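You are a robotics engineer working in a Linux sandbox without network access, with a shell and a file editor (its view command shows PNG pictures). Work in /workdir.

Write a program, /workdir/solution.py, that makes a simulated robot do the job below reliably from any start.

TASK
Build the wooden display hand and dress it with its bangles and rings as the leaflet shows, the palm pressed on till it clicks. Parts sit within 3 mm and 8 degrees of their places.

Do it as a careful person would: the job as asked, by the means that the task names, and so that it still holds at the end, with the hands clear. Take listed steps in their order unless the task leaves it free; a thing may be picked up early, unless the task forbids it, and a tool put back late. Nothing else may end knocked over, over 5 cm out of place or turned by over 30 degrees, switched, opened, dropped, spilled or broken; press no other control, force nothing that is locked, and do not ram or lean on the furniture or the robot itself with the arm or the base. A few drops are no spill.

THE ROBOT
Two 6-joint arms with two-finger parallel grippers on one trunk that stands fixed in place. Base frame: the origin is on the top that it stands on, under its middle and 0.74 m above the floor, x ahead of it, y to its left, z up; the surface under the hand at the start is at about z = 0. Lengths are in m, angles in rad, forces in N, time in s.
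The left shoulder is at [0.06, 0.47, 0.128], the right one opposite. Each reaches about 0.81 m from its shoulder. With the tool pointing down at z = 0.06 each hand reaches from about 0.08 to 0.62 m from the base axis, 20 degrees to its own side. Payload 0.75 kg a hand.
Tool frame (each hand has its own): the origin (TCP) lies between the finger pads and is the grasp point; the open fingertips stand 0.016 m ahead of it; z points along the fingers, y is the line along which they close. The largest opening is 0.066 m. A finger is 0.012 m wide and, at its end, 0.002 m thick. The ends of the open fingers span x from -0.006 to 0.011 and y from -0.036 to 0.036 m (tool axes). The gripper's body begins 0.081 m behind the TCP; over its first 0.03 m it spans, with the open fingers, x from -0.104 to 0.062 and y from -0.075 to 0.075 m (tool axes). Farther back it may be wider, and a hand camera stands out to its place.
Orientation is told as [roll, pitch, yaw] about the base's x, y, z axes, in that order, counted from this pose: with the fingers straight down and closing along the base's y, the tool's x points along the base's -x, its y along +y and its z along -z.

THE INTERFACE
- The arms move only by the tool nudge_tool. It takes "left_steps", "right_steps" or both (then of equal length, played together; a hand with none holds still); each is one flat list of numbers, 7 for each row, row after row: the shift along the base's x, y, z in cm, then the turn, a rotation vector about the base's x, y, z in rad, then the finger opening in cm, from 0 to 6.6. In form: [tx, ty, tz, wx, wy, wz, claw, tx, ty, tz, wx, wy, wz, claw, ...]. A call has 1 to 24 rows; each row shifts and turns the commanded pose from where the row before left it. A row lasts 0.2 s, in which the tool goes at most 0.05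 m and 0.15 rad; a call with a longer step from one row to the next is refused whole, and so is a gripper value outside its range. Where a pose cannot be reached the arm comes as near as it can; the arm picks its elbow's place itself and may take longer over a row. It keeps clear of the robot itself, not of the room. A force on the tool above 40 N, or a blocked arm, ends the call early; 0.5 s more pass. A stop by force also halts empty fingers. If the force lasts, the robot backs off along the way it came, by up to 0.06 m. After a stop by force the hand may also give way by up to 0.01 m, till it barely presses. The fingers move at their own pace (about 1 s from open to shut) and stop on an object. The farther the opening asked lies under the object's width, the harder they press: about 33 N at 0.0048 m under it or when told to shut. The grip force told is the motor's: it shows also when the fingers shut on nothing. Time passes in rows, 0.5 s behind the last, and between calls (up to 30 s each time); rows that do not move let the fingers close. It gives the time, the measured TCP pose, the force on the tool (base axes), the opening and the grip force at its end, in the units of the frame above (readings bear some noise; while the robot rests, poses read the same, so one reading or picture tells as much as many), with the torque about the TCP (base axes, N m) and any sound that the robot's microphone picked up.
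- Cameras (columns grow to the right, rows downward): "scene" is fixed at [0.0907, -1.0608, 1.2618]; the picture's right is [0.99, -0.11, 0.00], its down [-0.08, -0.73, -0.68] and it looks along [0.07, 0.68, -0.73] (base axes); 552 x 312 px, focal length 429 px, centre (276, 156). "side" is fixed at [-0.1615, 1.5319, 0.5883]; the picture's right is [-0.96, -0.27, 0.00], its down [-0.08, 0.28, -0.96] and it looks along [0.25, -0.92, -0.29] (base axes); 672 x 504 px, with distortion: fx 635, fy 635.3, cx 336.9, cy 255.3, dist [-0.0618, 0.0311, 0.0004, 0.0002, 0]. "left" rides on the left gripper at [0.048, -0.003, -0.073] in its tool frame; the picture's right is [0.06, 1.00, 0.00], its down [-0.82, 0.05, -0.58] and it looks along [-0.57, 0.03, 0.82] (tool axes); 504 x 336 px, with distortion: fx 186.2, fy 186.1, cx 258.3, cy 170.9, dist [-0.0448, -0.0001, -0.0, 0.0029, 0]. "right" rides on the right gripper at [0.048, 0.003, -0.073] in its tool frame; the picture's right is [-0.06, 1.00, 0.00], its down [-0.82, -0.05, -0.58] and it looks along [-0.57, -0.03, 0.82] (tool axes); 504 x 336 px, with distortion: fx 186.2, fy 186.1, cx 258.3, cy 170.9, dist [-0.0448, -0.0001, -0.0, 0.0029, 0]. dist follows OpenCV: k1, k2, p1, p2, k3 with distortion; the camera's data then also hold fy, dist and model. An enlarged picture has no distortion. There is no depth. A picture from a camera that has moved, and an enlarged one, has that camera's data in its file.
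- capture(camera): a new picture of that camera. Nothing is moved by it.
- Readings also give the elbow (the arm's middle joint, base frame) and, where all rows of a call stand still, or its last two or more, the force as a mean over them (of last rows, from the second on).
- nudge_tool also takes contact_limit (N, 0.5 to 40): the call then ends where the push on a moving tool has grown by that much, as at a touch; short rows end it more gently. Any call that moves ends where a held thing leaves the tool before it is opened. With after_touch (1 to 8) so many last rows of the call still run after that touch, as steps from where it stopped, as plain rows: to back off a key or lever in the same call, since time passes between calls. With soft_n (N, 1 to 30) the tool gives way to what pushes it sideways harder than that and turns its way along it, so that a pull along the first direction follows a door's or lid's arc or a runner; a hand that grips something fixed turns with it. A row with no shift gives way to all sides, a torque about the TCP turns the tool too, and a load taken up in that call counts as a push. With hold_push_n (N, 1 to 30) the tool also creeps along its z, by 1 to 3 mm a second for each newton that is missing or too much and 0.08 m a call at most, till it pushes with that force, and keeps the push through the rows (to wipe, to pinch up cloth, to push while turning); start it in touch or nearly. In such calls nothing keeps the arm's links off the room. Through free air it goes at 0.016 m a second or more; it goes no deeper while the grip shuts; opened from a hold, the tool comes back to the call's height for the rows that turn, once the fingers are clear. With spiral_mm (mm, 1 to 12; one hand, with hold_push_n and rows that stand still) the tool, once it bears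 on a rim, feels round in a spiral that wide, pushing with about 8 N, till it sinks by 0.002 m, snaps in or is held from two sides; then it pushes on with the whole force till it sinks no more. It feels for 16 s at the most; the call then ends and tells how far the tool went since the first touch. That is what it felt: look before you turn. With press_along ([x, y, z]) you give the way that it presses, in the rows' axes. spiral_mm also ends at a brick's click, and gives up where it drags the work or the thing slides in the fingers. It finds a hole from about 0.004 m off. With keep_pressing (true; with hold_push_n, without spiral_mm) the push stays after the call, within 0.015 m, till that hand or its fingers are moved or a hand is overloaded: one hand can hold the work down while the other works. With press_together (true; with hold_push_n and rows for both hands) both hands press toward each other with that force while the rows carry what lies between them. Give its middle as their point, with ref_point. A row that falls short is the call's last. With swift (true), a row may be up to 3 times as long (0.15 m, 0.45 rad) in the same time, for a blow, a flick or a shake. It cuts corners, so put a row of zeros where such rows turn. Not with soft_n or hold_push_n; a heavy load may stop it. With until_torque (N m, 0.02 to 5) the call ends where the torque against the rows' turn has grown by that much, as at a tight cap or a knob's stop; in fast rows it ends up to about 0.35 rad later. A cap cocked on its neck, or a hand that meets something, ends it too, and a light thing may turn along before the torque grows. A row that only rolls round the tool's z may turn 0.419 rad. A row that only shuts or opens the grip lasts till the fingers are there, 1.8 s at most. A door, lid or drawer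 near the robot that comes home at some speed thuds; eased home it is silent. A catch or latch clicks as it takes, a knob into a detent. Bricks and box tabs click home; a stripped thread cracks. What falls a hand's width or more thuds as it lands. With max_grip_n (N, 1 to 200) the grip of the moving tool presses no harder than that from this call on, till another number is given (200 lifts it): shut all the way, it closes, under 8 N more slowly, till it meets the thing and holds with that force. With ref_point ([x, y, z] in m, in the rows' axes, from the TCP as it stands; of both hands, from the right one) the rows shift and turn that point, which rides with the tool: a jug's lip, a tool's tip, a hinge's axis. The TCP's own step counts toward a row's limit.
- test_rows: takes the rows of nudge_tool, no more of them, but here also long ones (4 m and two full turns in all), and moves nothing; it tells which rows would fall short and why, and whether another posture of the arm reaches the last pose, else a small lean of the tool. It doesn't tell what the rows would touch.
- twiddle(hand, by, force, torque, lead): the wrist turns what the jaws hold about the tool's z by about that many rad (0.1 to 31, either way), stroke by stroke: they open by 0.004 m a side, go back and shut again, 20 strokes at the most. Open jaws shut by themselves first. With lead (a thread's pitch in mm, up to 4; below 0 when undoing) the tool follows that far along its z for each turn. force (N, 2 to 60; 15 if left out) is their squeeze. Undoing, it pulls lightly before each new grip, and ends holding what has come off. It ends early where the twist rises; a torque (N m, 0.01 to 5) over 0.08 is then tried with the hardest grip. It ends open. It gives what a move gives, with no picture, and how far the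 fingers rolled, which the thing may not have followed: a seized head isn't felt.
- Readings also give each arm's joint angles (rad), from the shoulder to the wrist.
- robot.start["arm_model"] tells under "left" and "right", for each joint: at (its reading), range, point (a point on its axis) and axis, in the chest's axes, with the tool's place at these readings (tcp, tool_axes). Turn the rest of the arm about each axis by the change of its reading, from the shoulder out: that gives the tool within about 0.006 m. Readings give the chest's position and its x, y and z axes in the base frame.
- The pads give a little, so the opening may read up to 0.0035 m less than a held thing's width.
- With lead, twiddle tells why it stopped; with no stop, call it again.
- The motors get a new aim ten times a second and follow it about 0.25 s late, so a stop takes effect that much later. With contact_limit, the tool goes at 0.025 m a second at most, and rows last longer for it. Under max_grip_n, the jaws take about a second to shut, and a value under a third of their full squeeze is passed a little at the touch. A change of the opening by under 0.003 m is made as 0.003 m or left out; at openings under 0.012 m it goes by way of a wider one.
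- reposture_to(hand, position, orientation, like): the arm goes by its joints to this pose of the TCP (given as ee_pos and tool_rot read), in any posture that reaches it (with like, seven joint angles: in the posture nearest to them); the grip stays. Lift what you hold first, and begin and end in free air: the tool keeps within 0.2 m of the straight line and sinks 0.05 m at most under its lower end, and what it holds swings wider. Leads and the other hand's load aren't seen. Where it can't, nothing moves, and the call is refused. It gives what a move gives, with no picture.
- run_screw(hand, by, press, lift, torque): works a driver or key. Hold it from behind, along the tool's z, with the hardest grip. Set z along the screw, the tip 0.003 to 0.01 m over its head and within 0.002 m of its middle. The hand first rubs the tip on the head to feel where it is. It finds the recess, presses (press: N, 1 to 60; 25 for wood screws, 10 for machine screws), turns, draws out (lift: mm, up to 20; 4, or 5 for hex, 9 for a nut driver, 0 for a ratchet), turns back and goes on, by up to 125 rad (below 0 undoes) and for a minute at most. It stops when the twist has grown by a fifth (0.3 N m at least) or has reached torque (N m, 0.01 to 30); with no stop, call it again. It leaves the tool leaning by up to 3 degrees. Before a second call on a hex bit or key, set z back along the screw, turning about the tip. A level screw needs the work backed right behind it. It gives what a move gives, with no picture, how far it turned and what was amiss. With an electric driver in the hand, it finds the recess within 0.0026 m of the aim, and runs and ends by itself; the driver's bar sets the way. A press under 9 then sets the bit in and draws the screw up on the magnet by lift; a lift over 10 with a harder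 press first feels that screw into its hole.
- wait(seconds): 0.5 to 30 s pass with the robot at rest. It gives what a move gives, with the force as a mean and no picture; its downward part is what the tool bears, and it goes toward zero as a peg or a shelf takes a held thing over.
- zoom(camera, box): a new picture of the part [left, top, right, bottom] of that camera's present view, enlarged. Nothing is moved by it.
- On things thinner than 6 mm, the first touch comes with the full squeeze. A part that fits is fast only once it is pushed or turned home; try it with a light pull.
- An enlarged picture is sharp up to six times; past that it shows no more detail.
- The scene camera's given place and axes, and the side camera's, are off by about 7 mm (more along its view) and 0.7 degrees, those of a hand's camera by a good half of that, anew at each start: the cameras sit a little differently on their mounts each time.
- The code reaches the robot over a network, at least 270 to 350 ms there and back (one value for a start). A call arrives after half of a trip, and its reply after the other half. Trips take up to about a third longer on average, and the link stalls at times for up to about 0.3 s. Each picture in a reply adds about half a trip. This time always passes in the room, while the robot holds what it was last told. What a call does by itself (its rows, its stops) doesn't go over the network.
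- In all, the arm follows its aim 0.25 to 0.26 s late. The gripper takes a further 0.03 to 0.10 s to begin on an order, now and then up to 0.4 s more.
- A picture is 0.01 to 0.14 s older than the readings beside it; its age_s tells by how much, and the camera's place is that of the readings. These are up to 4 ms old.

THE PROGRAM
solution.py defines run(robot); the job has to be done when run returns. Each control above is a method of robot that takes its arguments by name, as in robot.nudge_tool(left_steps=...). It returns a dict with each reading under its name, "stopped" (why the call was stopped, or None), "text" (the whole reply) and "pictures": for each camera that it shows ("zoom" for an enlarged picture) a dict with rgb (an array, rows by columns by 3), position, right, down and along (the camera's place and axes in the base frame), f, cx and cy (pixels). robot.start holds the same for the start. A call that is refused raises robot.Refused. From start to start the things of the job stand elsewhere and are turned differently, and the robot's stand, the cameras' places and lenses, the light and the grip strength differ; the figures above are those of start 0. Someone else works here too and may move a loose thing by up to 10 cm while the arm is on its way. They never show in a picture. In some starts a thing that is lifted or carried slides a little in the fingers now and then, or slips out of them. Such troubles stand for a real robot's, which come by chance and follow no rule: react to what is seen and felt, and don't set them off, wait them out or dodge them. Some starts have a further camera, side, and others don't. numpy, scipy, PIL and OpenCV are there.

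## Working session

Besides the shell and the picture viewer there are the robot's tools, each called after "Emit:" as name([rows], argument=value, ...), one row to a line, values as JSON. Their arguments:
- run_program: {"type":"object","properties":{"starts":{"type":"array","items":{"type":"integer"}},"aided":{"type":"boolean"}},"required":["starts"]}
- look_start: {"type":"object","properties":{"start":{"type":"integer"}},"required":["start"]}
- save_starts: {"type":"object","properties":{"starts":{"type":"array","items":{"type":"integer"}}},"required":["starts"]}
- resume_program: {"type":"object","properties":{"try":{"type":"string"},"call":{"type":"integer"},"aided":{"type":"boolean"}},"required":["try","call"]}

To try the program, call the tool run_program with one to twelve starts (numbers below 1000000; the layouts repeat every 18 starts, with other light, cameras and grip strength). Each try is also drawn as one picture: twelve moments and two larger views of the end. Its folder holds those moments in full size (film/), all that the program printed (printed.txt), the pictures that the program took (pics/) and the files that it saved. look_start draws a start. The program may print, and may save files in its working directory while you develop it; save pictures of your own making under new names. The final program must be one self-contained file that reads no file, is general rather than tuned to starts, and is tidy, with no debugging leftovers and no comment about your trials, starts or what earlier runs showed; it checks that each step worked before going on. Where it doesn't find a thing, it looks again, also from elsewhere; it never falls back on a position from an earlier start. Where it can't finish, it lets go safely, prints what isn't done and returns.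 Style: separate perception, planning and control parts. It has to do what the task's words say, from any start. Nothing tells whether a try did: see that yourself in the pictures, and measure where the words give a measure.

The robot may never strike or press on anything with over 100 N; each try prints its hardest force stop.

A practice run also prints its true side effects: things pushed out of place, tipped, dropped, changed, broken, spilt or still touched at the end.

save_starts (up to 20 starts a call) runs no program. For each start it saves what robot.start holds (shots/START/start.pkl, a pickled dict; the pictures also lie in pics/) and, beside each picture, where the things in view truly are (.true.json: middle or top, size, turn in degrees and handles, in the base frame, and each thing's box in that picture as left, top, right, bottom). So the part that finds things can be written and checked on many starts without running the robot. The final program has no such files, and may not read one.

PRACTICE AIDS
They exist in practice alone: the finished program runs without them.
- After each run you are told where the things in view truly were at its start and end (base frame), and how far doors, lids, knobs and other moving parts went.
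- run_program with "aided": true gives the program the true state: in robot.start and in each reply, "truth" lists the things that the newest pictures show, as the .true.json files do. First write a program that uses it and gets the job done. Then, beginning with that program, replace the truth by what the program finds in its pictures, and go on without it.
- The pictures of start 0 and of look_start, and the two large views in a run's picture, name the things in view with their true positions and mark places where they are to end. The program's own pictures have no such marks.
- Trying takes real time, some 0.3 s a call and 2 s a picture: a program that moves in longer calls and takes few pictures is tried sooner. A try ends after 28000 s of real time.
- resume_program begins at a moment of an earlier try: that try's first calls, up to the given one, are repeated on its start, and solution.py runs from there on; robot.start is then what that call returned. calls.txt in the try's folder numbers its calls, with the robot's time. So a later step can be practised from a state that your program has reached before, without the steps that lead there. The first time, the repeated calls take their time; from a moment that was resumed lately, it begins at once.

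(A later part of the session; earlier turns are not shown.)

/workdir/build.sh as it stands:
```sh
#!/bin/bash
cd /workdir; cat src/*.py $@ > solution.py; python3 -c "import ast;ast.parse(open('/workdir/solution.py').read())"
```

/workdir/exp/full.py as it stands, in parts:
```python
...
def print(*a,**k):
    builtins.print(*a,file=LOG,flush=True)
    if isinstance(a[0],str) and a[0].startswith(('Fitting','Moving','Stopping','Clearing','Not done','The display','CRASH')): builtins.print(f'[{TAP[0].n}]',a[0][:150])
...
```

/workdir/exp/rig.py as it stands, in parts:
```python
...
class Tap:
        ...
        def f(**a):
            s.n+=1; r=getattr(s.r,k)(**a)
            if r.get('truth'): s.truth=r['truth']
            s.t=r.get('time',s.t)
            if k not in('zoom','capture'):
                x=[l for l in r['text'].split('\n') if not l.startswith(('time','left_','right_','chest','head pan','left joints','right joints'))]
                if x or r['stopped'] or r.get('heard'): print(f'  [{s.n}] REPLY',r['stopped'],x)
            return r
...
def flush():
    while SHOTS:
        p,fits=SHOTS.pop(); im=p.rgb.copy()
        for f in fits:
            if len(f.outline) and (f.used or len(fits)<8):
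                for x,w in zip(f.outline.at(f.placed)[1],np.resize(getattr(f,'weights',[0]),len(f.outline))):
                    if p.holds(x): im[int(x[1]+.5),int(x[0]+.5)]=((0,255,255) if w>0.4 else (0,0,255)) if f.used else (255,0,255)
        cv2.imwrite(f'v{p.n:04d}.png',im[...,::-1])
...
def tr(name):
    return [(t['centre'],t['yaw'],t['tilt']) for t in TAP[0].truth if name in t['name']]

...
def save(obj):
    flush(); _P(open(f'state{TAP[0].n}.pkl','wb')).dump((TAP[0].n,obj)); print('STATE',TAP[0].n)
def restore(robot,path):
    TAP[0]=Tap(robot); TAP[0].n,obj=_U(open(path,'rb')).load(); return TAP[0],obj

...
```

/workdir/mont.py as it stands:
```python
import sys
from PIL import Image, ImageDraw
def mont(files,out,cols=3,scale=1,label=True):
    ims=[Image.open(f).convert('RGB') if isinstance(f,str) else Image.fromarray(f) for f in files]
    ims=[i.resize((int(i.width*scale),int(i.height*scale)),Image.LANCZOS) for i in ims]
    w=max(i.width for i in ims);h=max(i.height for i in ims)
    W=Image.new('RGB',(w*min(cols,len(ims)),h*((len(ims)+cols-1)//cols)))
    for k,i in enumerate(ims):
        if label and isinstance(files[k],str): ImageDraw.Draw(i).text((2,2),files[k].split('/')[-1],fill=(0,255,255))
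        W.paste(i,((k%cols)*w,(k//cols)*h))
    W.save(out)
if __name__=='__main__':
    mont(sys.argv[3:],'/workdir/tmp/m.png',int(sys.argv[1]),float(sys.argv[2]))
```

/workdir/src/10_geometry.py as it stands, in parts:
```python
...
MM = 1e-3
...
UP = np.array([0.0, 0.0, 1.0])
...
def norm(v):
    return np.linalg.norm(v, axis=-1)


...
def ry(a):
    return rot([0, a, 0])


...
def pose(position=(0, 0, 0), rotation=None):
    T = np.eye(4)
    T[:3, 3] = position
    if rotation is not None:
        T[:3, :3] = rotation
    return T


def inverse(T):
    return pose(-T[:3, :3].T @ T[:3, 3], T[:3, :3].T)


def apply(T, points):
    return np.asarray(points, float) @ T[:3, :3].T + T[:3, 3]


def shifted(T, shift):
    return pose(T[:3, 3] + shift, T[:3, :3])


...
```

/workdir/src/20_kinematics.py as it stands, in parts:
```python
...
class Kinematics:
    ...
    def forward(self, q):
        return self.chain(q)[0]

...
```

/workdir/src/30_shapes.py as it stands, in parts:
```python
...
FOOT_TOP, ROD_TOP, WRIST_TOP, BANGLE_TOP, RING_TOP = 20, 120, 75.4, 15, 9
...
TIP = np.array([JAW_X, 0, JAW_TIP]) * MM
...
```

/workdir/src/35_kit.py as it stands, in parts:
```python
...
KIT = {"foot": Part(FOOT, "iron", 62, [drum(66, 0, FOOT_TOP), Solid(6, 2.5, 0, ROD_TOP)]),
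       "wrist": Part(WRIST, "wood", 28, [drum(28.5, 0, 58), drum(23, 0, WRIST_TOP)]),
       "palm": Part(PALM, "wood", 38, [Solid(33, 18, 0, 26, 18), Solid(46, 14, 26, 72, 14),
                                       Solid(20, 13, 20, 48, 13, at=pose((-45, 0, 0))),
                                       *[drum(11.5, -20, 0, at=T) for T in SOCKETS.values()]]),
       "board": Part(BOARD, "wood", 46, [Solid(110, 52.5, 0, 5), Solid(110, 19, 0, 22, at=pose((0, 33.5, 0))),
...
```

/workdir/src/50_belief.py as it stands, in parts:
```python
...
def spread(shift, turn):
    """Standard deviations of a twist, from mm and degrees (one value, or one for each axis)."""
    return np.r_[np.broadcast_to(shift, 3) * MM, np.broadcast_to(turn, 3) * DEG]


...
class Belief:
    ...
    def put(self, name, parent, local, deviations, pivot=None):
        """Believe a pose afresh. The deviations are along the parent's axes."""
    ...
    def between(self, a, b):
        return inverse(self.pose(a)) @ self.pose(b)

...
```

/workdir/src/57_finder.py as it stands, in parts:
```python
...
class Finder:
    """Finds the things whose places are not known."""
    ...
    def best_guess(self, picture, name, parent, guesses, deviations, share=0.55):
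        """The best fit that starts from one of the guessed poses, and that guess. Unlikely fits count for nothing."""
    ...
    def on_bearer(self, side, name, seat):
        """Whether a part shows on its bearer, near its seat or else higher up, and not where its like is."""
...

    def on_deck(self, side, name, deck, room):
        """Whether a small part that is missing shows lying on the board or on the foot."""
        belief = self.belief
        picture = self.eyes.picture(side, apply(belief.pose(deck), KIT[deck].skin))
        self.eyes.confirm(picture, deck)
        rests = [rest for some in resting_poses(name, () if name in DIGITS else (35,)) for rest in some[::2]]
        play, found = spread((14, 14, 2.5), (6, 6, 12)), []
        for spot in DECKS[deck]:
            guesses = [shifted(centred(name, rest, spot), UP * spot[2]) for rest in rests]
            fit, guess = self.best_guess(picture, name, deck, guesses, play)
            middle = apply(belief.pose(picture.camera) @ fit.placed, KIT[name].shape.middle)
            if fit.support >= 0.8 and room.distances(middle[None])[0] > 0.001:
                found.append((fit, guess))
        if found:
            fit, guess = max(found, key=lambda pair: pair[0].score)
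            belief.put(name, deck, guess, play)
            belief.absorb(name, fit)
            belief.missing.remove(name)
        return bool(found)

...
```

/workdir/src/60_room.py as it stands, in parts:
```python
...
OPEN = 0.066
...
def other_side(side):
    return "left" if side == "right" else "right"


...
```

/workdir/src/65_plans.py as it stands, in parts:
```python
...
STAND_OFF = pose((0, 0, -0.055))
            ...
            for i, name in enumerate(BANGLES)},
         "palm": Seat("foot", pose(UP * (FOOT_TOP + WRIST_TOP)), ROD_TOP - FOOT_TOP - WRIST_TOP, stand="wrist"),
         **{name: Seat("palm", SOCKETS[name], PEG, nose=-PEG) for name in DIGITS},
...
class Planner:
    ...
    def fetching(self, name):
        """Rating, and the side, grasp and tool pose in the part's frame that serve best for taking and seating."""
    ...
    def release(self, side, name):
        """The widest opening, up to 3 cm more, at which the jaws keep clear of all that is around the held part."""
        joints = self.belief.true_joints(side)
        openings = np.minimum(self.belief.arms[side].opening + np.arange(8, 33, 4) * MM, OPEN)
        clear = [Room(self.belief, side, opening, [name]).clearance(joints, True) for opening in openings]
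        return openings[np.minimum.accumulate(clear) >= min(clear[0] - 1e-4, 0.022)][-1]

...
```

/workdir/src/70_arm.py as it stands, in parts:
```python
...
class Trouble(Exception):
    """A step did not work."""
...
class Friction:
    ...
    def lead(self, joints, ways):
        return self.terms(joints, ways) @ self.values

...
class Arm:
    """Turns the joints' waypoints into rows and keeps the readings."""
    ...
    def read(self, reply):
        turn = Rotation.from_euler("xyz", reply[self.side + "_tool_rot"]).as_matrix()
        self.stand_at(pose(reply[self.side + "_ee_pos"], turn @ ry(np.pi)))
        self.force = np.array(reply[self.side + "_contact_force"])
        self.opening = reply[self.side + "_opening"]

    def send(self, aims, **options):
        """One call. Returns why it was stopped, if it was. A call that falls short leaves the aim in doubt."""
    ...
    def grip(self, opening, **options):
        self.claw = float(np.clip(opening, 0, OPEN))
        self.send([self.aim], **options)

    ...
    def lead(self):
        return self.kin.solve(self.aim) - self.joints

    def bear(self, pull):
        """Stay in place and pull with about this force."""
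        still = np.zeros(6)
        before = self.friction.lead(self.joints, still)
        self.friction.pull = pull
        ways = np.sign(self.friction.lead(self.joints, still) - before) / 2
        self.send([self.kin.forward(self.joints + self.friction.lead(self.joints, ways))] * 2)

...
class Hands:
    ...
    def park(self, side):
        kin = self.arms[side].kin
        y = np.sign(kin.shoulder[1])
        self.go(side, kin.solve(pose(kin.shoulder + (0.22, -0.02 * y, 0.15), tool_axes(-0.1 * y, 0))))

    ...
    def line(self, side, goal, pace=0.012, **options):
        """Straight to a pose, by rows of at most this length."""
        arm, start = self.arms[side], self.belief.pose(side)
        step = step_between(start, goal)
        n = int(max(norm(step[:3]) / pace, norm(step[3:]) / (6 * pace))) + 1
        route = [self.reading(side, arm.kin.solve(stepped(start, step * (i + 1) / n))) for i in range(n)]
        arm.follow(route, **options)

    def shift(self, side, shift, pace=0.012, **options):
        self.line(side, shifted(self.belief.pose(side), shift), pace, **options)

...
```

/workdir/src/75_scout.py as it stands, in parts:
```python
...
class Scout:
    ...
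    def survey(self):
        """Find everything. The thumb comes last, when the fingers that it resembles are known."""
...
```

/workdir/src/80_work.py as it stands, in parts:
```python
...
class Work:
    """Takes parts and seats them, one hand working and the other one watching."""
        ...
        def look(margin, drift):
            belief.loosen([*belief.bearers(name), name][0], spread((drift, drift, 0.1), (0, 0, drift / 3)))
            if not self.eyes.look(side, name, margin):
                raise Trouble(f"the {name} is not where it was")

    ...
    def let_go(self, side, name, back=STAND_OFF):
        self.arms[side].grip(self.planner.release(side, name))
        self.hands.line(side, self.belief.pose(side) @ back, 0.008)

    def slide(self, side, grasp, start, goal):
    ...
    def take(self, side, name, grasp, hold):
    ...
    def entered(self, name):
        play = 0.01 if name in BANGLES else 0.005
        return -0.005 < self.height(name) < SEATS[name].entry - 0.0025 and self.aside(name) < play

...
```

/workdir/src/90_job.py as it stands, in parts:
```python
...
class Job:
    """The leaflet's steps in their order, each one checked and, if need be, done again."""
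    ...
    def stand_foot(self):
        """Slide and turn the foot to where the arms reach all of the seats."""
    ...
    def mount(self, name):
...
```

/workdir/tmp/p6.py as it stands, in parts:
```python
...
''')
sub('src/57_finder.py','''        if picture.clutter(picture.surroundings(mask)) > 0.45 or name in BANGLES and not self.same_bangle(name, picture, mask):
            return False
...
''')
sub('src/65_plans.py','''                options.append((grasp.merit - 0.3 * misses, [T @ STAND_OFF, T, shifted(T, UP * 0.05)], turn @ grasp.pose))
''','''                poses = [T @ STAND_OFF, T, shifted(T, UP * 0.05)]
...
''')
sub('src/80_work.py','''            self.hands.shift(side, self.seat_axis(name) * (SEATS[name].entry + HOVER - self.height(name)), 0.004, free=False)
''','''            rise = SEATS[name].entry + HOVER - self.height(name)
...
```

Emit:
run_program(starts=[506,519,522,523], aided=true)

```text
start 506: the program ran to its end; ended at 478 s after 352 calls; force stops 1, the hardest at 40 N; side effects: none; picture: runs/058_start506/film.png
truly, at the start (base frame, m): display foot middle [0.25, -0.135, 0.06], turned 120.0 degrees; wooden wrist middle [0.421, 0.023, 0.038], turned -9.0 degrees; resin bangle middle [0.271, -0.339, 0.008], turned 88.0 degrees; resin bangle middle [0.152, -0.315, 0.008], turned 41.0 degrees; resin bangle middle [0.24, -0.496, 0.008], turned -83.0 degrees; wooden thumb middle [0.333, -0.008, 0.032], turned 85.0 degrees; medium wooden finger middle [0.241, 0.212, 0.049], turned -82.0 degrees; long wooden finger middle [0.253, 0.127, 0.056], turned -82.0 degrees; medium wooden finger middle [0.265, 0.041, 0.049], turned -82.0 degrees; short wooden finger middle [0.247, 0.169, 0.041], turned -82.0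 degrees; band ring middle [0.195, 0.118, 0.023], turned -82.0 degrees; band ring middle [0.204, 0.049, 0.023], turned -82.0 degrees; band ring middle [0.185, 0.188, 0.023], turned -82.0 degrees; wooden palm middle [0.535, -0.2, 0.015], turned 92.0 degrees; peg board middle [0.22, 0.122, 0.012], turned -82.0 degrees; leaflet middle [0.616, 0.178, 0.133], turned -97.0 degrees
truly, at the end (base frame, m): display foot middle [0.234, -0.11, 0.06], turned 71.0 degrees; wooden wrist middle [0.234, -0.111, 0.058], turned -57.0 degrees; resin bangle middle [0.271, -0.339, 0.008], turned 88.0 degrees; resin bangle middle [0.152, -0.315, 0.008], turned 41.0 degrees; resin bangle middle [0.24, -0.496, 0.008], turned -83.0 degrees; wooden thumb middle [0.333, -0.008, 0.032], turned 85.0 degrees; medium wooden finger middle [0.241, 0.212, 0.049], turned -82.0 degrees; long wooden finger middle [0.253, 0.127, 0.056], turned -82.0 degrees; medium wooden finger middle [0.265, 0.041, 0.049], turned -82.0 degrees; short wooden finger middle [0.247, 0.169, 0.041], turned -82.0 degrees; band ring middle [0.195, 0.118, 0.023], turned -82.0 degrees; band ring middle [0.204, 0.049, 0.023], turned -82.0 degrees; band ring middle [0.185, 0.188, 0.023], turned -82.0 degrees; wooden palm middle [0.229, -0.123, 0.143], turned 69.0 degrees; peg board middle [0.22, 0.122, 0.012], turned -82.0 degrees
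foot [245.1 -79.5  -0.1] [-0.1  0.  74.2] right grasp (1, 19, 10, 90)
[161] shift+unload: F [-4 -3 12] [ 2  0 -3] [-5  0 -3] end [6 3 2] tool out 0.9 dz 0.5 | open [0. 0. 0. 1. 0.] | back [0. 0. 0. 1. 0.]
[200] plain7: F [-2 -5 12] [-2 -5 12] [ 1 -2  7] end [6 3 4] tool out 2.5 dz -5.2 | open [0. 0. 0. 0. 0.] | back [ 0.  0.  0.  1. -2.]
[233] shift: F [15 -3 14] [15 -3 14] [ 6 -4 10] end [ 2 16 18] tool out -0.2 dz -0.4 | open [0. 0. 1. 0. 1.] | back [-1. -1.  1. -3. -4.]
[273] shift+unload: F [-3 -5 14] [4 1 0] [-1  0  0] end [5 4 4] tool out -0.3 dz 0.7 | open [0. 0. 0. 1. 0.] | back [0. 0. 0. 1. 0.]
[312] unload: F [-1 -4 19] [ 1 -1  0] [2 0 0] end [6 3 4] tool out 0.3 dz 0.4 | open [0. 0. 0. 1. 0.] | back [0. 0. 0. 1. 0.]
[352] CRASH Trouble('the right arm was stopped in row 8 (right hand): the force on the tool passed its limit at 40 N (the readings are from after the stop);

start 519: the program ran to its end; ended at 586 s after 409 calls; force stops 0; side effects: none; picture: runs/058_start519/film.png
truly, at the start (base frame, m): display foot middle [0.156, 0.036, 0.06], turned 7.0 degrees; wooden wrist middle [0.285, 0.17, 0.038], turned -175.0 degrees; resin bangle middle [0.174, -0.244, 0.008], turned 64.0 degrees; resin bangle middle [0.359, 0.009, 0.008], turned -169.0 degrees; resin bangle middle [0.433, -0.194, 0.008], turned -103.0 degrees; wooden thumb middle [0.311, 0.406, 0.032], turned 49.0 degrees; medium wooden finger middle [0.198, 0.351, 0.049], turned -87.0 degrees; long wooden finger middle [0.203, 0.265, 0.056], turned -87.0 degrees; medium wooden finger middle [0.207, 0.18, 0.049], turned -87.0 degrees; short wooden finger middle [0.2, 0.308, 0.041], turned -87.0 degrees; band ring middle [0.144, 0.262, 0.023], turned -87.0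 degrees; band ring middle [0.147, 0.192, 0.023], turned -87.0 degrees; band ring middle [0.14, 0.332, 0.023], turned -87.0 degrees; wooden palm middle [0.298, -0.152, 0.015], turned 92.0 degrees; necklace case middle [0.56, -0.44, 0.053], turned -87.0 degrees; necklace case middle [0.56, -0.44, 0.018], turned -94.0 degrees
truly, at the end (base frame, m): display foot middle [0.2, 0.027, 0.06], turned 81.0 degrees; wooden wrist middle [0.2, 0.026, 0.058], turned 131.0 degrees; resin bangle middle [0.174, -0.244, 0.008], turned 64.0 degrees; resin bangle middle [0.359, 0.009, 0.008], turned -169.0 degrees; resin bangle middle [0.433, -0.194, 0.008], turned -103.0 degrees; wooden thumb middle [0.311, 0.406, 0.032], turned 49.0 degrees; medium wooden finger middle [0.198, 0.351, 0.049], turned -87.0 degrees; long wooden finger middle [0.203, 0.265, 0.056], turned -87.0 degrees; medium wooden finger middle [0.207, 0.18, 0.049], turned -87.0 degrees; short wooden finger middle [0.2, 0.308, 0.041], turned -87.0 degrees; band ring middle [0.144, 0.262, 0.023], turned -87.0 degrees; band ring middle [0.147, 0.192, 0.023], turned -87.0 degrees; band ring middle [0.14, 0.332, 0.023], turned -87.0 degrees; wooden palm middle [0.197, 0.013, 0.143], turned 79.0 degrees; peg board middle [0.169, 0.264, 0.012], turned -87.0 degrees; leaflet middle [0.508, 0.328, 0.133], turned -97.0 degrees
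foot [210.7  30.4  -0.2] [ 0.   0.2 87.3] right grasp (1, 13, 10, -90)
[168] shift+unload: F [ 9 -4  6] [ 2  0 -1] [-5  1 -1] end [-7  2 -6] tool out 1.0 dz 0.3 | open [0. 0. 0. 0. 1.] | back [0. 0. 0. 0. 1.]
[210] plain7: F [ 0 -1 12] [ 0 -1 12] [ 0 -4  8] end [-2  1  3] tool out 2.0 dz -2.9 | open [0. 0. 0. 0. 1.] | back [ 0.  0.  0.  1. -3.]
[250] shift: F [-2 -3 13] [-2 -3 13] [-6 -3  7] end [7 2 2] tool out 3.9 dz -4.8 | open [0. 0. 0. 0. 1.] | back [ 0.  0.  0.  1. -1.]
[292] shift+unload: F [ 8 -5  9] [-1  2 -3] [-5  2 -2] end [-6  2 -5] tool out 0.3 dz 0.5 | open [0. 0. 0. 1. 0.] | back [0. 0. 0. 1. 0.]
[323] unload: F [-6 -4 -2] [-1  1  0] [-1  1 -2] end [-7  1 -6] tool out 1.1 dz 0.3 | open [0. 0. 0. 1. 0.] | back [ 0.  0.  0.  1. -1.]
[362] plain7: F [-1 -2 11] [-1 -2 11] [-3 -1  4] end [-5  1 -5] tool out 1.9 dz -6.0 | open [ 0.  0.  0.  1. -1.] | back [ 0.  0.  0.  1. -3.]
[404] wide: F [ 0 -3 12] [ 0 -3 12] [ 5 -5  9] end [6 3 3] tool out 4.4 dz -3.1 | open [ 1.  3. -1.  4. -2.] | back [-1.  1. -2.  1. -4.]

start 522: the program ran to its end; ended at 342 s after 211 calls; force stops 0; side effects: none; picture: runs/058_start522/film.png
truly, at the start (base frame, m): display foot middle [0.314, 0.021, 0.06], turned 60.0 degrees; wooden wrist middle [0.111, 0.251, 0.038], turned -161.0 degrees; resin bangle middle [0.403, -0.148, 0.008], turned -28.0 degrees; resin bangle middle [0.165, -0.046, 0.008], turned 79.0 degrees; resin bangle middle [0.2, -0.257, 0.008], turned -170.0 degrees; wooden thumb middle [0.072, 0.034, 0.032], turned 154.0 degrees; medium wooden finger middle [0.255, 0.349, 0.049], turned -62.0 degrees; long wooden finger middle [0.295, 0.273, 0.056], turned -62.0 degrees; medium wooden finger middle [0.335, 0.197, 0.049],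 turned -62.0 degrees; short wooden finger middle [0.275, 0.311, 0.041], turned -62.0 degrees; band ring middle [0.243, 0.245, 0.023], turned -62.0 degrees; band ring middle [0.276, 0.184, 0.023], turned -62.0 degrees; band ring middle [0.21, 0.307, 0.023], turned -62.0 degrees; wooden palm middle [0.36, -0.349, 0.015], turned 178.0 degrees; necklace case middle [0.56, -0.44, 0.053], turned -87.0 degrees; necklace case middle [0.56, -0.44, 0.018], turned -94.0 degrees
truly, at the end (base frame, m): display foot middle [0.24, 0.038, 0.06], turned -164.0 degrees; wooden wrist middle [0.24, 0.038, 0.058], turned -158.0 degrees; resin bangle middle [0.403, -0.148, 0.008], turned -28.0 degrees; resin bangle middle [0.158, -0.05, 0.008], turned 79.0 degrees; resin bangle middle [0.2, -0.257, 0.008], turned -170.0 degrees; wooden thumb middle [0.072, 0.034, 0.032], turned 154.0 degrees; medium wooden finger middle [0.255, 0.349, 0.049], turned -62.0 degrees; long wooden finger middle [0.295, 0.273, 0.056], turned -62.0 degrees; medium wooden finger middle [0.335, 0.197, 0.049], turned -62.0 degrees; short wooden finger middle [0.275, 0.311, 0.041], turned -62.0 degrees; band ring middle [0.243, 0.245, 0.023], turned -62.0 degrees; band ring middle [0.276, 0.184, 0.023], turned -62.0 degrees; band ring middle [0.21, 0.307, 0.023], turned -62.0 degrees; wooden palm middle [0.253, 0.042, 0.143], turned -164.0 degrees; peg board middle [0.265, 0.257, 0.012], turned -62.0 degrees; leaflet middle [0.505, 0.338, 0.133], turned -90.0 degrees
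[44] Moving the foot: the foot is not where it was.
foot [236.1  39.5  -0.2] [   0.1   -0.1 -164.5] right grasp (1, 13, 10, -90)
[193] shift+unload: F [14 -1  0] [-4 -2 -2] [-10  -1  -1] end [ 3  2 -6] tool out 0.4 dz 5.0 | open [0. 0. 0. 0. 0.] | back [0. 0. 0. 0. 0.]
[211] CRASH Trouble('the right arm was stopped in row 5 (right hand): the held thing left the tool; the commanded pose is now the measured one')

start 523: the program ran to its end; ended at 539 s after 386 calls; force stops 0; side effects: none; picture: runs/058_start523/film.png
truly, at the start (base frame, m): display foot middle [0.351, 0.036, 0.06], turned 15.0 degrees; wooden wrist middle [0.184, -0.035, 0.038], turned -27.0 degrees; resin bangle middle [0.181, -0.344, 0.008], turned 95.0 degrees; resin bangle middle [0.182, -0.195, 0.008], turned -2.0 degrees; resin bangle middle [0.566, -0.181, 0.008], turned -139.0 degrees; wooden thumb middle [0.396, 0.196, 0.032], turned 31.0 degrees; medium wooden finger middle [0.275, 0.348, 0.049], turned -73.0 degrees; long wooden finger middle [0.3, 0.266, 0.056], turned -73.0 degrees; medium wooden finger middle [0.325, 0.183, 0.049], turned -73.0 degrees; short wooden finger middle [0.288, 0.307, 0.041], turned -73.0 degrees; band ring middle [0.244, 0.249, 0.023], turned -73.0 degrees; band ring middle [0.264, 0.182, 0.023], turned -73.0 degrees; band ring middle [0.224, 0.316, 0.023], turned -73.0 degrees; wooden palm middle [0.381, -0.105, 0.015], turned -14.0 degrees; peg board middle [0.268, 0.256, 0.012], turned -73.0 degrees; leaflet middle [0.584, 0.372, 0.133], turned -97.0 degrees
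truly, at the end (base frame, m): display foot middle [0.364, 0.02, 0.06], turned 90.0 degrees; wooden wrist middle [0.364, 0.019, 0.058], turned -9.0 degrees; resin bangle middle [0.181, -0.344, 0.008], turned 95.0 degrees; resin bangle middle [0.182, -0.195, 0.008], turned -2.0 degrees; resin bangle middle [0.566, -0.181, 0.008], turned -139.0 degrees; wooden thumb middle [0.396, 0.196, 0.032], turned 31.0 degrees; medium wooden finger middle [0.275, 0.348, 0.049], turned -73.0 degrees; long wooden finger middle [0.3, 0.266, 0.056], turned -73.0 degrees; medium wooden finger middle [0.325, 0.183, 0.049], turned -73.0 degrees; short wooden finger middle [0.288, 0.307, 0.041], turned -73.0 degrees; band ring middle [0.244, 0.249, 0.023], turned -73.0 degrees; band ring middle [0.264, 0.182, 0.023], turned -73.0 degrees; band ring middle [0.224, 0.316, 0.023], turned -73.0 degrees; wooden palm middle [0.363, 0.006, 0.143], turned 86.0 degrees; peg board middle [0.268, 0.256, 0.012], turned -73.0 degrees; leaflet middle [0.584, 0.372, 0.133], turned -97.0 degrees
foot [363.2  20.8  -0.1] [-0.3 -0.2 89.1] right grasp (1, 19, 10, 90)
[153] shift+unload: F [ 4 -4  6] [ 1 -2 -1] [-6  4 -2] end [-5  7 -5] tool out 1.3 dz 0.5 | open [0. 0. 0. 1. 1.] | back [0. 0. 0. 1. 0.]
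[198] plain7: F [-2 -1  6] [-2 -1  6] [-1  0  6] end [-5  6 -4] tool out 3.1 dz -2.8 | open [0. 0. 0. 0. 3.] | back [ 0. -1.  0.  1.  0.]
[224] shift: F [-4  0 10] [-4  0 10] [-3  2  4] end [-6  5 -5] tool out 3.1 dz -6.5 | open [0. 0. 0. 0. 0.] | back [0. 0. 0. 1. 0.]
[258] shift+unload: F [ 6 -8  8] [ 1  2 -4] [-5  3 -2] end [-5  6 -5] tool out 0.8 dz 0.6 | open [0. 0. 0. 1. 0.] | back [0. 0. 0. 1. 0.]
[302] unload: F [ 5 -5  7] [ 1  1 -1] [ 1  1 -2] end [-6  6 -5] tool out -0.3 dz 0.4 | open [0. 0. 0. 0. 0.] | back [0. 0. 0. 0. 0.]
[337] plain7: F [-3  0  8] [-3  0  8] [-4  1  2] end [-5  5 -6] tool out 1.3 dz -4.2 | open [0. 0. 0. 1. 0.] | back [0. 0. 0. 1. 0.]
[381] wide: F [-3 -3  9] [-3 -3  9] [ 4 -4  7] end [-4  6 -6] tool out 11.6 dz -5.8 | open [1. 0. 0. 2. 4.] | back [ 1.  0.  1.  1. -3.]
```

```bash
cd /workdir && cat ed.py && python3 - <<'E'
def sub(f,a,b):
    s=open(f).read(); assert s.count(a)==1,(f,a,s.count(a)); open(f,'w').write(s.replace(a,b))
sub('src/65_plans.py','ROD_TOP - FOOT_TOP - WRIST_TOP, stand="wrist"),','ROD_TOP - FOOT_TOP - WRIST_TOP, 4, stand="wrist"),')
sub('src/80_work.py','''        self.arms[side].grip(self.planner.release(side, name))
        self.hands.line(side, self.belief.pose(side) @ back, 0.008)
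''','''        clear = self.belief.pose(side) @ back
        if name == "palm":
            self.leave_fork(side)
        else:
            self.arms[side].grip(self.planner.release(side, name))
        self.hands.line(side, clear, 0.008)

    def leave_fork(self, side):
        """One jaw lies in the palm's narrow fork, where a push would wedge it. If it clings, it is rocked out."""
        arm, hold, step = self.arms[side], self.belief.between(side, "palm"), UP * 0.016
        arm.bear(np.zeros(3))
        arm.grip(arm.opening + 0.007)
        self.hands.line(side, self.belief.pose(side) @ pose(-step), 0.004, free=False)
        for _ in range(5):
            if not self.scout.finder.clings(side, "palm", hold, step):
                return
            print("The palm clings to a jaw.")
            arm.send([arm.aim @ pose(TIP - UP * 0.3 * MM * row, ry(0.14 * way)) @ pose(-TIP)
                      for row, way in enumerate((1, 1, 0, -1, -1, 0) * 4)])
        self.belief.put("palm", side, hold, spread(3, 4), TIP)
        raise Trouble("the jaws did not come free of the palm")
''')
sub('src/57_finder.py','''    def on_deck(self, side, name, deck, room):''','''    def clings(self, side, name, hold, step):
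        """Whether a part still shows where it was held, rather than left behind by a step of the hand."""
        guesses, camera = [hold, shifted(hold, step)], self.belief.locals[side + " camera"]
        picture = self.eyes.picture(side, apply(self.belief.pose(side) @ hold, KIT[name].skin))
        fit, _ = self.best_guess(picture, name, side, guesses, spread(4, 3), 0.15)
        return fit.support > 0.7 and norm(apply(camera @ fit.placed @ inverse(hold), TIP) - TIP) < norm(step) / 2

    def on_deck(self, side, name, deck, room):''')
E
cat > exp/release.py <<'E'
PUSHES=[0,0,14,0,20,26]
CUR=[0]; _let=Work.let_go; _bear=Arm.bear; _cl=Finder.clings; _bg2=Finder.best_guess; LAST=[None]; WEDGE=[0]
def say(*a): builtins.print(*a); print(*a)
def foot_true(side):
    TAP[0].capture(camera=other_side(side)); f,p=tr('foot'),tr('palm')
    return np.array([*np.array(f[0][0][:2])*1e3,f[0][1],p[0][0][2]*1e3,p[0][1]]) if f and p else np.full(5,np.nan)
def _be(self,pull):
    _bear(self,pull)
    if WEDGE[0]:
        a=self.aim; self.send([shifted(a,-UP*WEDGE[0]*MM*s) for s in (.25,.5,.75,1)]); o=self.opening; z=self.pose[2,3]
        self.grip(o+0.007); self.send([self.aim]*2); dz=(self.pose[2,3]-z)*1e3; f=self.force[2]; _bear(self,pull); self.opening=o; WEDGE[0]=0; OUT.append(f'wedged dz {dz:.1f} F {f:.0f};')
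def _g(self,*a): LAST[0]=_bg2(self,*a); return LAST[0]
def _c2(self,side,name,hold,step):
    r=_cl(self,side,name,hold,step); f=LAST[0][0]
    OUT.append(f"{'CLINGS' if r else 'free'} s{f.support:.2f} {((apply(self.belief.locals[side+' camera']@f.placed@inverse(hold),TIP)-TIP)*1e3).round().astype(int)} F{norm(self.belief.arms[side].force):.0f};"); return r
def _lg(self,side,name,back=STAND_OFF):
    if name!='palm': return _let(self,side,name,back)
    t0=foot_true(side); save(JOB[0]); n=TAP[0].n; f=self.arms[side].force[2]; WEDGE[0]=CUR[0]; OUT.clear()
    try: _let(self,side,name,back)
    finally: t2=foot_true(side); say(f'[{n}] push {CUR[0]} Fz {f:.0f} z {t0[3]:.0f}->{t2[3]:.0f}',*OUT,'foot',(t2-t0)[:3].round())
Work.let_go=_lg; JOB=[None]; OUT=[]; Arm.bear=_be; Finder.clings=_c2; Finder.best_guess=_g
def _run(robot):
    job=JOB[0]=Job(robot); B=job.belief
    for side in job.arms: job.hands.shift(side,UP*0.05,0.03); job.hands.park(side)
    job.scout.survey(); job.stand_foot(); job.mount('wrist')
    side,grasp,hold=job.work.planner.fetching('palm')[1]
    for m in PUSHES:
        CUR[0]=m; job.work.take(side,'palm',grasp,hold)
        if job.work.entered('palm') and not m: job.hands.shift(side,UP*0.04,0.004,free=False)
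        job.work.fit(side,'palm')
        if not job.scout.on_bearer('palm',[other_side(side)]): say('not on bearer'); break
E
./build.sh exp/rig.py exp/full.py exp/release.py; awk 'length>120' src/*.py
```

```text
def sub(f,a,b):
    f='/workdir/'+f; s=open(f).read(); assert s.count(a)==1,(f,s.count(a),a[:70]); open(f,'w').write(s.replace(a,b))
def cut(f,a,b,new):
    """replace from a up to (not including) b"""
    f='/workdir/'+f; s=open(f).read(); assert s.count(a)==1,(f,s.count(a),a[:70]); i=s.index(a); j=s.index(b,i) if b else len(s); open(f,'w').write(s[:i]+new+s[j:])
```

Emit:
run_program(starts=[506,519,522,523], aided=true)

```text
start 506: the program ran to its end; ended at 296 s after 192 calls; force stops 0; side effects: show palm is still touched; picture: runs/059_start506/film.png
truly, at the start (base frame, m): display foot middle [0.25, -0.135, 0.06], turned 120.0 degrees; wooden wrist middle [0.421, 0.023, 0.038], turned -9.0 degrees; resin bangle middle [0.271, -0.339, 0.008], turned 88.0 degrees; resin bangle middle [0.152, -0.315, 0.008], turned 41.0 degrees; resin bangle middle [0.24, -0.496, 0.008], turned -83.0 degrees; wooden thumb middle [0.333, -0.008, 0.032], turned 85.0 degrees; medium wooden finger middle [0.241, 0.212, 0.049], turned -82.0 degrees; long wooden finger middle [0.253, 0.127, 0.056], turned -82.0 degrees; medium wooden finger middle [0.265, 0.041, 0.049], turned -82.0 degrees; short wooden finger middle [0.247, 0.169, 0.041], turned -82.0 degrees; band ring middle [0.195, 0.118, 0.023], turned -82.0 degrees; band ring middle [0.204, 0.049, 0.023], turned -82.0 degrees; band ring middle [0.185, 0.188, 0.023], turned -82.0 degrees; wooden palm middle [0.535, -0.2, 0.015], turned 92.0 degrees; peg board middle [0.22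, 0.122, 0.012], turned -82.0 degrees; leaflet middle [0.616, 0.178, 0.133], turned -97.0 degrees
truly, at the end (base frame, m): display foot middle [0.244, -0.098, 0.06], turned 83.0 degrees; wooden wrist middle [0.244, -0.097, 0.058], turned -50.0 degrees; resin bangle middle [0.271, -0.339, 0.008], turned 88.0 degrees; resin bangle middle [0.152, -0.315, 0.008], turned 41.0 degrees; resin bangle middle [0.24, -0.496, 0.008], turned -83.0 degrees; wooden thumb middle [0.333, -0.008, 0.032], turned 85.0 degrees; medium wooden finger middle [0.241, 0.212, 0.049], turned -82.0 degrees; long wooden finger middle [0.253, 0.127, 0.056], turned -82.0 degrees; medium wooden finger middle [0.265, 0.041, 0.049], turned -82.0 degrees; short wooden finger middle [0.247, 0.169, 0.041], turned -82.0 degrees; band ring middle [0.195, 0.118, 0.023], turned -82.0 degrees; band ring middle [0.204, 0.049, 0.023], turned -82.0 degrees; band ring middle [0.185, 0.188, 0.023], turned -82.0 degrees; wooden palm middle [0.24, -0.114, 0.149], turned 83.0 degrees; peg board middle [0.22, 0.122, 0.012], turned -82.0 degrees
[169] push 0 Fz 4 z 143->143 free s0.92 [-2 -2 13] F6; foot [0. 0. 0.]
[192] CRASH Trouble('the right arm was stopped in row 11 (right hand): the held thing left the tool; the commanded pose is now the measured one')

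start 519: the program ran to its end; ended at 474 s after 317 calls; force stops 0; side effects: none; picture: runs/059_start519/film.png
truly, at the start (base frame, m): display foot middle [0.156, 0.036, 0.06], turned 7.0 degrees; wooden wrist middle [0.285, 0.17, 0.038], turned -175.0 degrees; resin bangle middle [0.174, -0.244, 0.008], turned 64.0 degrees; resin bangle middle [0.359, 0.009, 0.008], turned -169.0 degrees; resin bangle middle [0.433, -0.194, 0.008], turned -103.0 degrees; wooden thumb middle [0.311, 0.406, 0.032], turned 49.0 degrees; medium wooden finger middle [0.198, 0.351, 0.049], turned -87.0 degrees; long wooden finger middle [0.203, 0.265, 0.056], turned -87.0 degrees; medium wooden finger middle [0.207, 0.18, 0.049], turned -87.0 degrees; short wooden finger middle [0.2, 0.308, 0.041], turned -87.0 degrees; band ring middle [0.144, 0.262, 0.023], turned -87.0 degrees; band ring middle [0.147, 0.192, 0.023], turned -87.0 degrees; band ring middle [0.14, 0.332, 0.023], turned -87.0 degrees; wooden palm middle [0.298, -0.152, 0.015], turned 92.0 degrees; necklace case middle [0.56, -0.44, 0.053], turned -87.0 degrees; necklace case middle [0.56, -0.44, 0.018], turned -94.0 degrees
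truly, at the end (base frame, m): display foot middle [0.195, 0.036, 0.06], turned 92.0 degrees; wooden wrist middle [0.196, 0.036, 0.058], turned 162.0 degrees; resin bangle middle [0.174, -0.244, 0.008], turned 64.0 degrees; resin bangle middle [0.359, 0.009, 0.008], turned -169.0 degrees; resin bangle middle [0.433, -0.194, 0.008], turned -103.0 degrees; wooden thumb middle [0.311, 0.406, 0.032], turned 49.0 degrees; medium wooden finger middle [0.198, 0.351, 0.049], turned -87.0 degrees; long wooden finger middle [0.203, 0.265, 0.056], turned -87.0 degrees; medium wooden finger middle [0.207, 0.18, 0.049], turned -87.0 degrees; short wooden finger middle [0.2, 0.308, 0.041], turned -87.0 degrees; band ring middle [0.144, 0.262, 0.023], turned -87.0 degrees; band ring middle [0.147, 0.192, 0.023], turned -87.0 degrees; band ring middle [0.14, 0.332, 0.023], turned -87.0 degrees; wooden palm middle [0.195, 0.021, 0.143], turned 91.0 degrees; peg board middle [0.169, 0.264, 0.012], turned -87.0 degrees; leaflet middle [0.508, 0.328, 0.133], turned -97.0 degrees
[173] push 0 Fz 4 z 143->143 free s0.87 [ 3  3 13] F12; foot [0. 0. 0.]
[201] push 0 Fz 5 z 143->143 free s0.91 [ 0  0 14] F12; foot [0. 0. 0.]
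[222] push 14 Fz 3 z 143->143 wedged dz -1.7 F 8; free s0.92 [ 0  3 16] F12; foot [0. 0. 0.]
[259] push 0 Fz 3 z 143->143 free s0.89 [ 1  1 16] F11; foot [0. 0. 0.]
[281] push 20 Fz 4 z 143->143 wedged dz -2.8 F 11; free s0.93 [-3  4 13] F12; foot [0. 0. 0.]
[306] push 26 Fz 3 z 143->143 wedged dz -2.9 F 14; free s0.90 [-3  3 11] F11; foot [0. 0. 0.]

start 522: the program ran to its end; ended at 446 s after 324 calls; force stops 0; side effects: none; picture: runs/059_start522/film.png
truly, at the start (base frame, m): display foot middle [0.314, 0.021, 0.06], turned 60.0 degrees; wooden wrist middle [0.111, 0.251, 0.038], turned -161.0 degrees; resin bangle middle [0.403, -0.148, 0.008], turned -28.0 degrees; resin bangle middle [0.165, -0.046, 0.008], turned 79.0 degrees; resin bangle middle [0.2, -0.257, 0.008], turned -170.0 degrees; wooden thumb middle [0.072, 0.034, 0.032], turned 154.0 degrees; medium wooden finger middle [0.255, 0.349, 0.049], turned -62.0 degrees; long wooden finger middle [0.295, 0.273, 0.056], turned -62.0 degrees; medium wooden finger middle [0.335, 0.197, 0.049], turned -62.0 degrees; short wooden finger middle [0.275, 0.311, 0.041], turned -62.0 degrees; band ring middle [0.243, 0.245, 0.023], turned -62.0 degrees; band ring middle [0.276, 0.184, 0.023], turned -62.0 degrees; band ring middle [0.21, 0.307, 0.023], turned -62.0 degrees; wooden palm middle [0.36, -0.349, 0.015], turned 178.0 degrees; necklace case middle [0.56, -0.44, 0.053], turned -87.0 degrees; necklace case middle [0.56, -0.44, 0.018], turned -94.0 degrees
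truly, at the end (base frame, m): display foot middle [0.371, 0.024, 0.06], turned 55.0 degrees; wooden wrist middle [0.371, 0.024, 0.058], turned -139.0 degrees; resin bangle middle [0.403, -0.148, 0.008], turned -28.0 degrees; resin bangle middle [0.165, -0.046, 0.008], turned 79.0 degrees; resin bangle middle [0.2, -0.257, 0.008], turned -170.0 degrees; wooden thumb middle [0.072, 0.034, 0.032], turned 154.0 degrees; medium wooden finger middle [0.255, 0.349, 0.049], turned -62.0 degrees; long wooden finger middle [0.295, 0.273, 0.056], turned -62.0 degrees; medium wooden finger middle [0.335, 0.197, 0.049], turned -62.0 degrees; short wooden finger middle [0.275, 0.311, 0.041], turned -62.0 degrees; band ring middle [0.243, 0.245, 0.023], turned -62.0 degrees; band ring middle [0.276, 0.184, 0.023], turned -62.0 degrees; band ring middle [0.21, 0.307, 0.023], turned -62.0 degrees; wooden palm middle [0.363, 0.012, 0.143], turned 56.0 degrees; peg board middle [0.265, 0.257, 0.012], turned -62.0 degrees; leaflet middle [0.505, 0.338, 0.133], turned -90.0 degrees
[157] push 0 Fz 3 z 143->143 free s0.92 [ 1  2 14] F2; foot [0. 0. 0.]
[193] push 0 Fz 2 z 143->143 free s0.94 [ 2  0 14] F9; foot [1. 0. 0.]
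[215] push 14 Fz 1 z 143->143 wedged dz -0.5 F 4; free s0.93 [ 2  2 14] F15; foot [0. 0. 0.]
[261] push 0 Fz -6 z 143->143 free s0.93 [ 3  0 16] F14; foot [0. 0. 0.]
[282] push 20 Fz -0 z 143->143 wedged dz -2.6 F 6; free s0.94 [-1  3 15] F14; foot [0. 0. 0.]
[313] push 26 Fz 6 z 143->143 wedged dz -2.0 F 10; free s0.93 [-2  3 14] F14; foot [0. 0. 0.]

start 523: the program ran to its end; ended at 469 s after 321 calls; force stops 0; side effects: none; picture: runs/059_start523/film.png
truly, at the start (base frame, m): display foot middle [0.351, 0.036, 0.06], turned 15.0 degrees; wooden wrist middle [0.184, -0.035, 0.038], turned -27.0 degrees; resin bangle middle [0.181, -0.344, 0.008], turned 95.0 degrees; resin bangle middle [0.182, -0.195, 0.008], turned -2.0 degrees; resin bangle middle [0.566, -0.181, 0.008], turned -139.0 degrees; wooden thumb middle [0.396, 0.196, 0.032], turned 31.0 degrees; medium wooden finger middle [0.275, 0.348, 0.049], turned -73.0 degrees; long wooden finger middle [0.3, 0.266, 0.056], turned -73.0 degrees; medium wooden finger middle [0.325, 0.183, 0.049], turned -73.0 degrees; short wooden finger middle [0.288, 0.307, 0.041], turned -73.0 degrees; band ring middle [0.244, 0.249, 0.023], turned -73.0 degrees; band ring middle [0.264, 0.182, 0.023], turned -73.0 degrees; band ring middle [0.224, 0.316, 0.023], turned -73.0 degrees; wooden palm middle [0.381, -0.105, 0.015], turned -14.0 degrees; peg board middle [0.268, 0.256, 0.012], turned -73.0 degrees; leaflet middle [0.584, 0.372, 0.133], turned -97.0 degrees
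truly, at the end (base frame, m): display foot middle [0.364, 0.025, 0.06], turned 91.0 degrees; wooden wrist middle [0.365, 0.025, 0.058], turned -10.0 degrees; resin bangle middle [0.181, -0.344, 0.008], turned 95.0 degrees; resin bangle middle [0.182, -0.195, 0.008], turned -2.0 degrees; resin bangle middle [0.566, -0.181, 0.008], turned -139.0 degrees; wooden thumb middle [0.396, 0.196, 0.032], turned 31.0 degrees; medium wooden finger middle [0.275, 0.348, 0.049], turned -73.0 degrees; long wooden finger middle [0.3, 0.266, 0.056], turned -73.0 degrees; medium wooden finger middle [0.325, 0.183, 0.049], turned -73.0 degrees; band ring middle [0.244, 0.249, 0.023], turned -73.0 degrees; band ring middle [0.264, 0.182, 0.023], turned -73.0 degrees; band ring middle [0.224, 0.316, 0.023], turned -73.0 degrees; wooden palm middle [0.365, 0.011, 0.143], turned 94.0 degrees; peg board middle [0.268, 0.256, 0.012], turned -73.0 degrees; leaflet middle [0.584, 0.372, 0.133], turned -97.0 degrees
[159] push 0 Fz 4 z 143->143 free s0.94 [-3 -4 17] F12; foot [0. 0. 0.]
[185] push 0 Fz -30 z 147->143 free s0.92 [-8  2  8] F12; foot [ 1. -1.  1.]
[210] push 14 Fz 2 z 143->143 wedged dz 0.3 F 1; free s0.85 [-4 -1 18] F10; foot [0. 0. 0.]
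[257] push 0 Fz 4 z 143->143 free s0.93 [-3 -1 14] F12; foot [0. 0. 0.]
[282] push 20 Fz 4 z 144->143 wedged dz -3.5 F 6; free s0.94 [ 0 -3 15] F12; foot [0. 0. 0.]
[310] push 26 Fz 3 z 143->143 wedged dz -1.6 F 11; free s0.95 [ 0 -5 16] F12; foot [0. 0. 0.]
```

```bash
cd /workdir; head -22 exp/stuck.py
```

```text
def run(robot):
    import glob
    f=sorted(glob.glob('/workdir/runs/046_start409/state*.pkl'),key=lambda f:int(f.split('state')[1][:-4]))[-1]
    robot,job=restore(robot,f); job.troubles=(Trouble,robot.Refused)
    B=job.belief
    r=robot.wait(seconds=0.5)
    for s,a in job.arms.items():
        a.read(r); a.claw=0 if s=='right' else OPEN
        a.aim=a.kin.forward(a.joints+a.friction.lead(a.joints,np.zeros(6))); a.friction.doubt_aim(spread(7,1.5))
    B.put('foot',None,pose((.257,-.085,0),rz(168*DEG)),spread((2,2,.2),(.1,.1,1)))
    B.put('palm',None,pose((.2585,-.081,.1515),rz(167*DEG)),spread(1,1))
    B.hang('palm','right',spread(2.5,2.5),TIP); job.work.origins['palm']=(None,np.eye(4))
    try:
        for d in ((0,0.012,0),(0.012,0,0.01),(0,-0.012,-0.01),(-0.012,0,0)): job.hands.shift('right',np.array(d),0.005)
        for i in range(3): job.work.sight('right','palm')
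        seat=SEATS['palm']
        at=lambda h:B.pose('foot')@seat.lifted(h)@B.between('palm','right')
        for k in range(7):
            mouth=B.pose('foot')@seat.lifted(seat.entry)
            W=job.scout.watches('right',mouth[:3,3],mouth[:3,2],[at(seat.entry+HOVER),at(0),at(0)@STAND_OFF]); next(W)
            for i in range(5): job.work.sight('right','palm')
            try: job.work.thread('right','palm',at,B.pose('foot')[:3,:3],W); print('ON')
```

```bash
cd /workdir && cat > exp/cling.py <<'E'
MODE='old'
def run(robot):
    import glob
    f=sorted(glob.glob('/workdir/runs/059_start522/state*.pkl'),key=lambda f:int(f.split('state')[1][:-4]))[1]
    robot,job=restore(robot,f); B=job.belief; arm=job.arms['right']; P=builtins.print
    hold=B.between('right','palm')
    r=robot.wait(seconds=0.5)
    for s,a in job.arms.items():
        a.read(r); a.claw=0 if s=='right' else OPEN
        a.aim=a.kin.forward(a.joints+a.friction.lead(a.joints,np.zeros(6)))
    B.put('palm','right',hold,spread(3,6),TIP); P('seen',job.eyes.look('right','palm'),job.eyes.look('right','palm'),'F',arm.force)
    def true():
        robot.capture(camera='left'); return tr('foot'),tr('palm')
    P(true())
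    _cl=Finder.clings
    def c(self,*a):
        r=_cl(self,*a); P('clings',r,'F',arm.force,true()); return r
    Finder.clings=c
    if MODE=='old':
        o=arm.opening
        Arm.bear=lambda self,p:None
        _grip=Arm.grip; Arm.grip=lambda self,x:_grip(self,o+0.032)
    try: job.work.let_go('right','palm')
    except Trouble as t: P('TROUBLE',t)
    P('end',arm.force,true()); flush()
E
./build.sh exp/rig.py exp/full.py exp/cling.py; ls runs/059_start522/*.pkl
```

```text
runs/059_start522/moves.pkl
runs/059_start522/state157.pkl
runs/059_start522/state193.pkl
runs/059_start522/state215.pkl
runs/059_start522/state261.pkl
runs/059_start522/state282.pkl
runs/059_start522/state313.pkl
runs/059_start522/state69.pkl
```

Emit:
resume_program(try="057_start522", call=273, aided=true)

```text
start 522: the program ran to its end; ended at 447 s after 10 calls; force stops 0; side effects: show palm is still touched; picture: runs/060_start522/film.png
truly, at the start (base frame, m): display foot middle [0.314, 0.021, 0.06], turned 60.0 degrees; wooden wrist middle [0.111, 0.251, 0.038], turned -161.0 degrees; resin bangle middle [0.403, -0.148, 0.008], turned -28.0 degrees; resin bangle middle [0.165, -0.046, 0.008], turned 79.0 degrees; resin bangle middle [0.2, -0.257, 0.008], turned -170.0 degrees; wooden thumb middle [0.072, 0.034, 0.032], turned 154.0 degrees; medium wooden finger middle [0.255, 0.349, 0.049], turned -62.0 degrees; long wooden finger middle [0.295, 0.273, 0.056], turned -62.0 degrees; medium wooden finger middle [0.335, 0.197, 0.049], turned -62.0 degrees; short wooden finger middle [0.275, 0.311, 0.041], turned -62.0 degrees; band ring middle [0.243, 0.245, 0.023], turned -62.0 degrees; band ring middle [0.276, 0.184, 0.023], turned -62.0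 degrees; band ring middle [0.21, 0.307, 0.023], turned -62.0 degrees; wooden palm middle [0.36, -0.349, 0.015], turned 178.0 degrees; necklace case middle [0.56, -0.44, 0.053], turned -87.0 degrees; necklace case middle [0.56, -0.44, 0.018], turned -94.0 degrees
truly, at the end (base frame, m): display foot middle [0.343, 0.032, 0.063], turned 45.0 degrees; wooden wrist middle [0.344, 0.032, 0.061], turned -155.0 degrees; resin bangle middle [0.345, 0.032, 0.032], turned -28.0 degrees; resin bangle middle [0.343, 0.032, 0.046], turned 53.0 degrees; resin bangle middle [0.344, 0.032, 0.062], turned 123.0 degrees; wooden thumb middle [0.072, 0.034, 0.032], turned 154.0 degrees; medium wooden finger middle [0.255, 0.349, 0.049], turned -62.0 degrees; long wooden finger middle [0.295, 0.273, 0.056], turned -62.0 degrees; medium wooden finger middle [0.335, 0.197, 0.049], turned -62.0 degrees; short wooden finger middle [0.275, 0.311, 0.041], turned -62.0 degrees; band ring middle [0.243, 0.245, 0.023], turned -62.0 degrees; band ring middle [0.276, 0.184, 0.023], turned -62.0 degrees; band ring middle [0.21, 0.307, 0.023], turned -62.0 degrees; wooden palm middle [0.327, 0.024, 0.145], turned 41.0 degrees; peg board middle [0.265, 0.257, 0.012], turned -62.0 degrees; leaflet middle [0.505, 0.338, 0.133], turned -90.0 degrees
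seen True True F [-3.2 -5.6  9.4]
([([0.353, 0.037, 0.06], 56.0, 0)], [([0.345, 0.026, 0.142], 56.0, 1)])
clings False F [ -0.5 -15.9  11.3] ([([0.352, 0.039, 0.06], 54.0, 0)], [([0.343, 0.029, 0.142], 51.0, 0)])
end [13.2 -9.2 -0.1] ([([0.343, 0.032, 0.063], 45.0, 3)], [([0.327, 0.024, 0.145], 41.0, 4)])
```

```bash
cd /workdir; cut -c1-190 runs/060_start522/log.txt; ls runs/060_start522/*.png; python3 mont.py 3 1 $(ls runs/060_start522/v*.png | tail -2)
```

```text
    [159] r palm: ok sup 0.93 sh 0.73 sur 1.1 d [ 2.2 -6.4 -0.8] -> [78.5 29.8 39.6] [-67.7 -69.5  31.4]
    [160] r palm: ok sup 0.93 sh 0.74 sur 0.5 d [ 0. -0.  0.] -> [78.5 29.9 39.6] [-67.8 -69.5  31.4]
  [162] 441s r leave_fork.<lambda>.grip rows 1 F [-6.8 -9.9 10.4] lead [  0 -29  -5 -22  -4   2] op 52.0
  [163] 443s r let_go.leave_fork.line rows 5 F [ -0.5 -15.9  11.3] lead [ 19 -14 -20  -6   9 -14] op 53.2
    [164] GUESS palm x2 sup 0.92 sh 0.75 sur 3.6 score 511 at [348.3  40.2  97.4] [-0.1 -0.7 50.4] 0.1s
  [166] 447s r let_go.line rows 8 F [13.2 -9.2 -0.1] lead [ 57 -53 -31 -19  10  16] op 53.2
runs/060_start522/film.png
runs/060_start522/v0159.png
runs/060_start522/v0160.png
runs/060_start522/v0164.png
```

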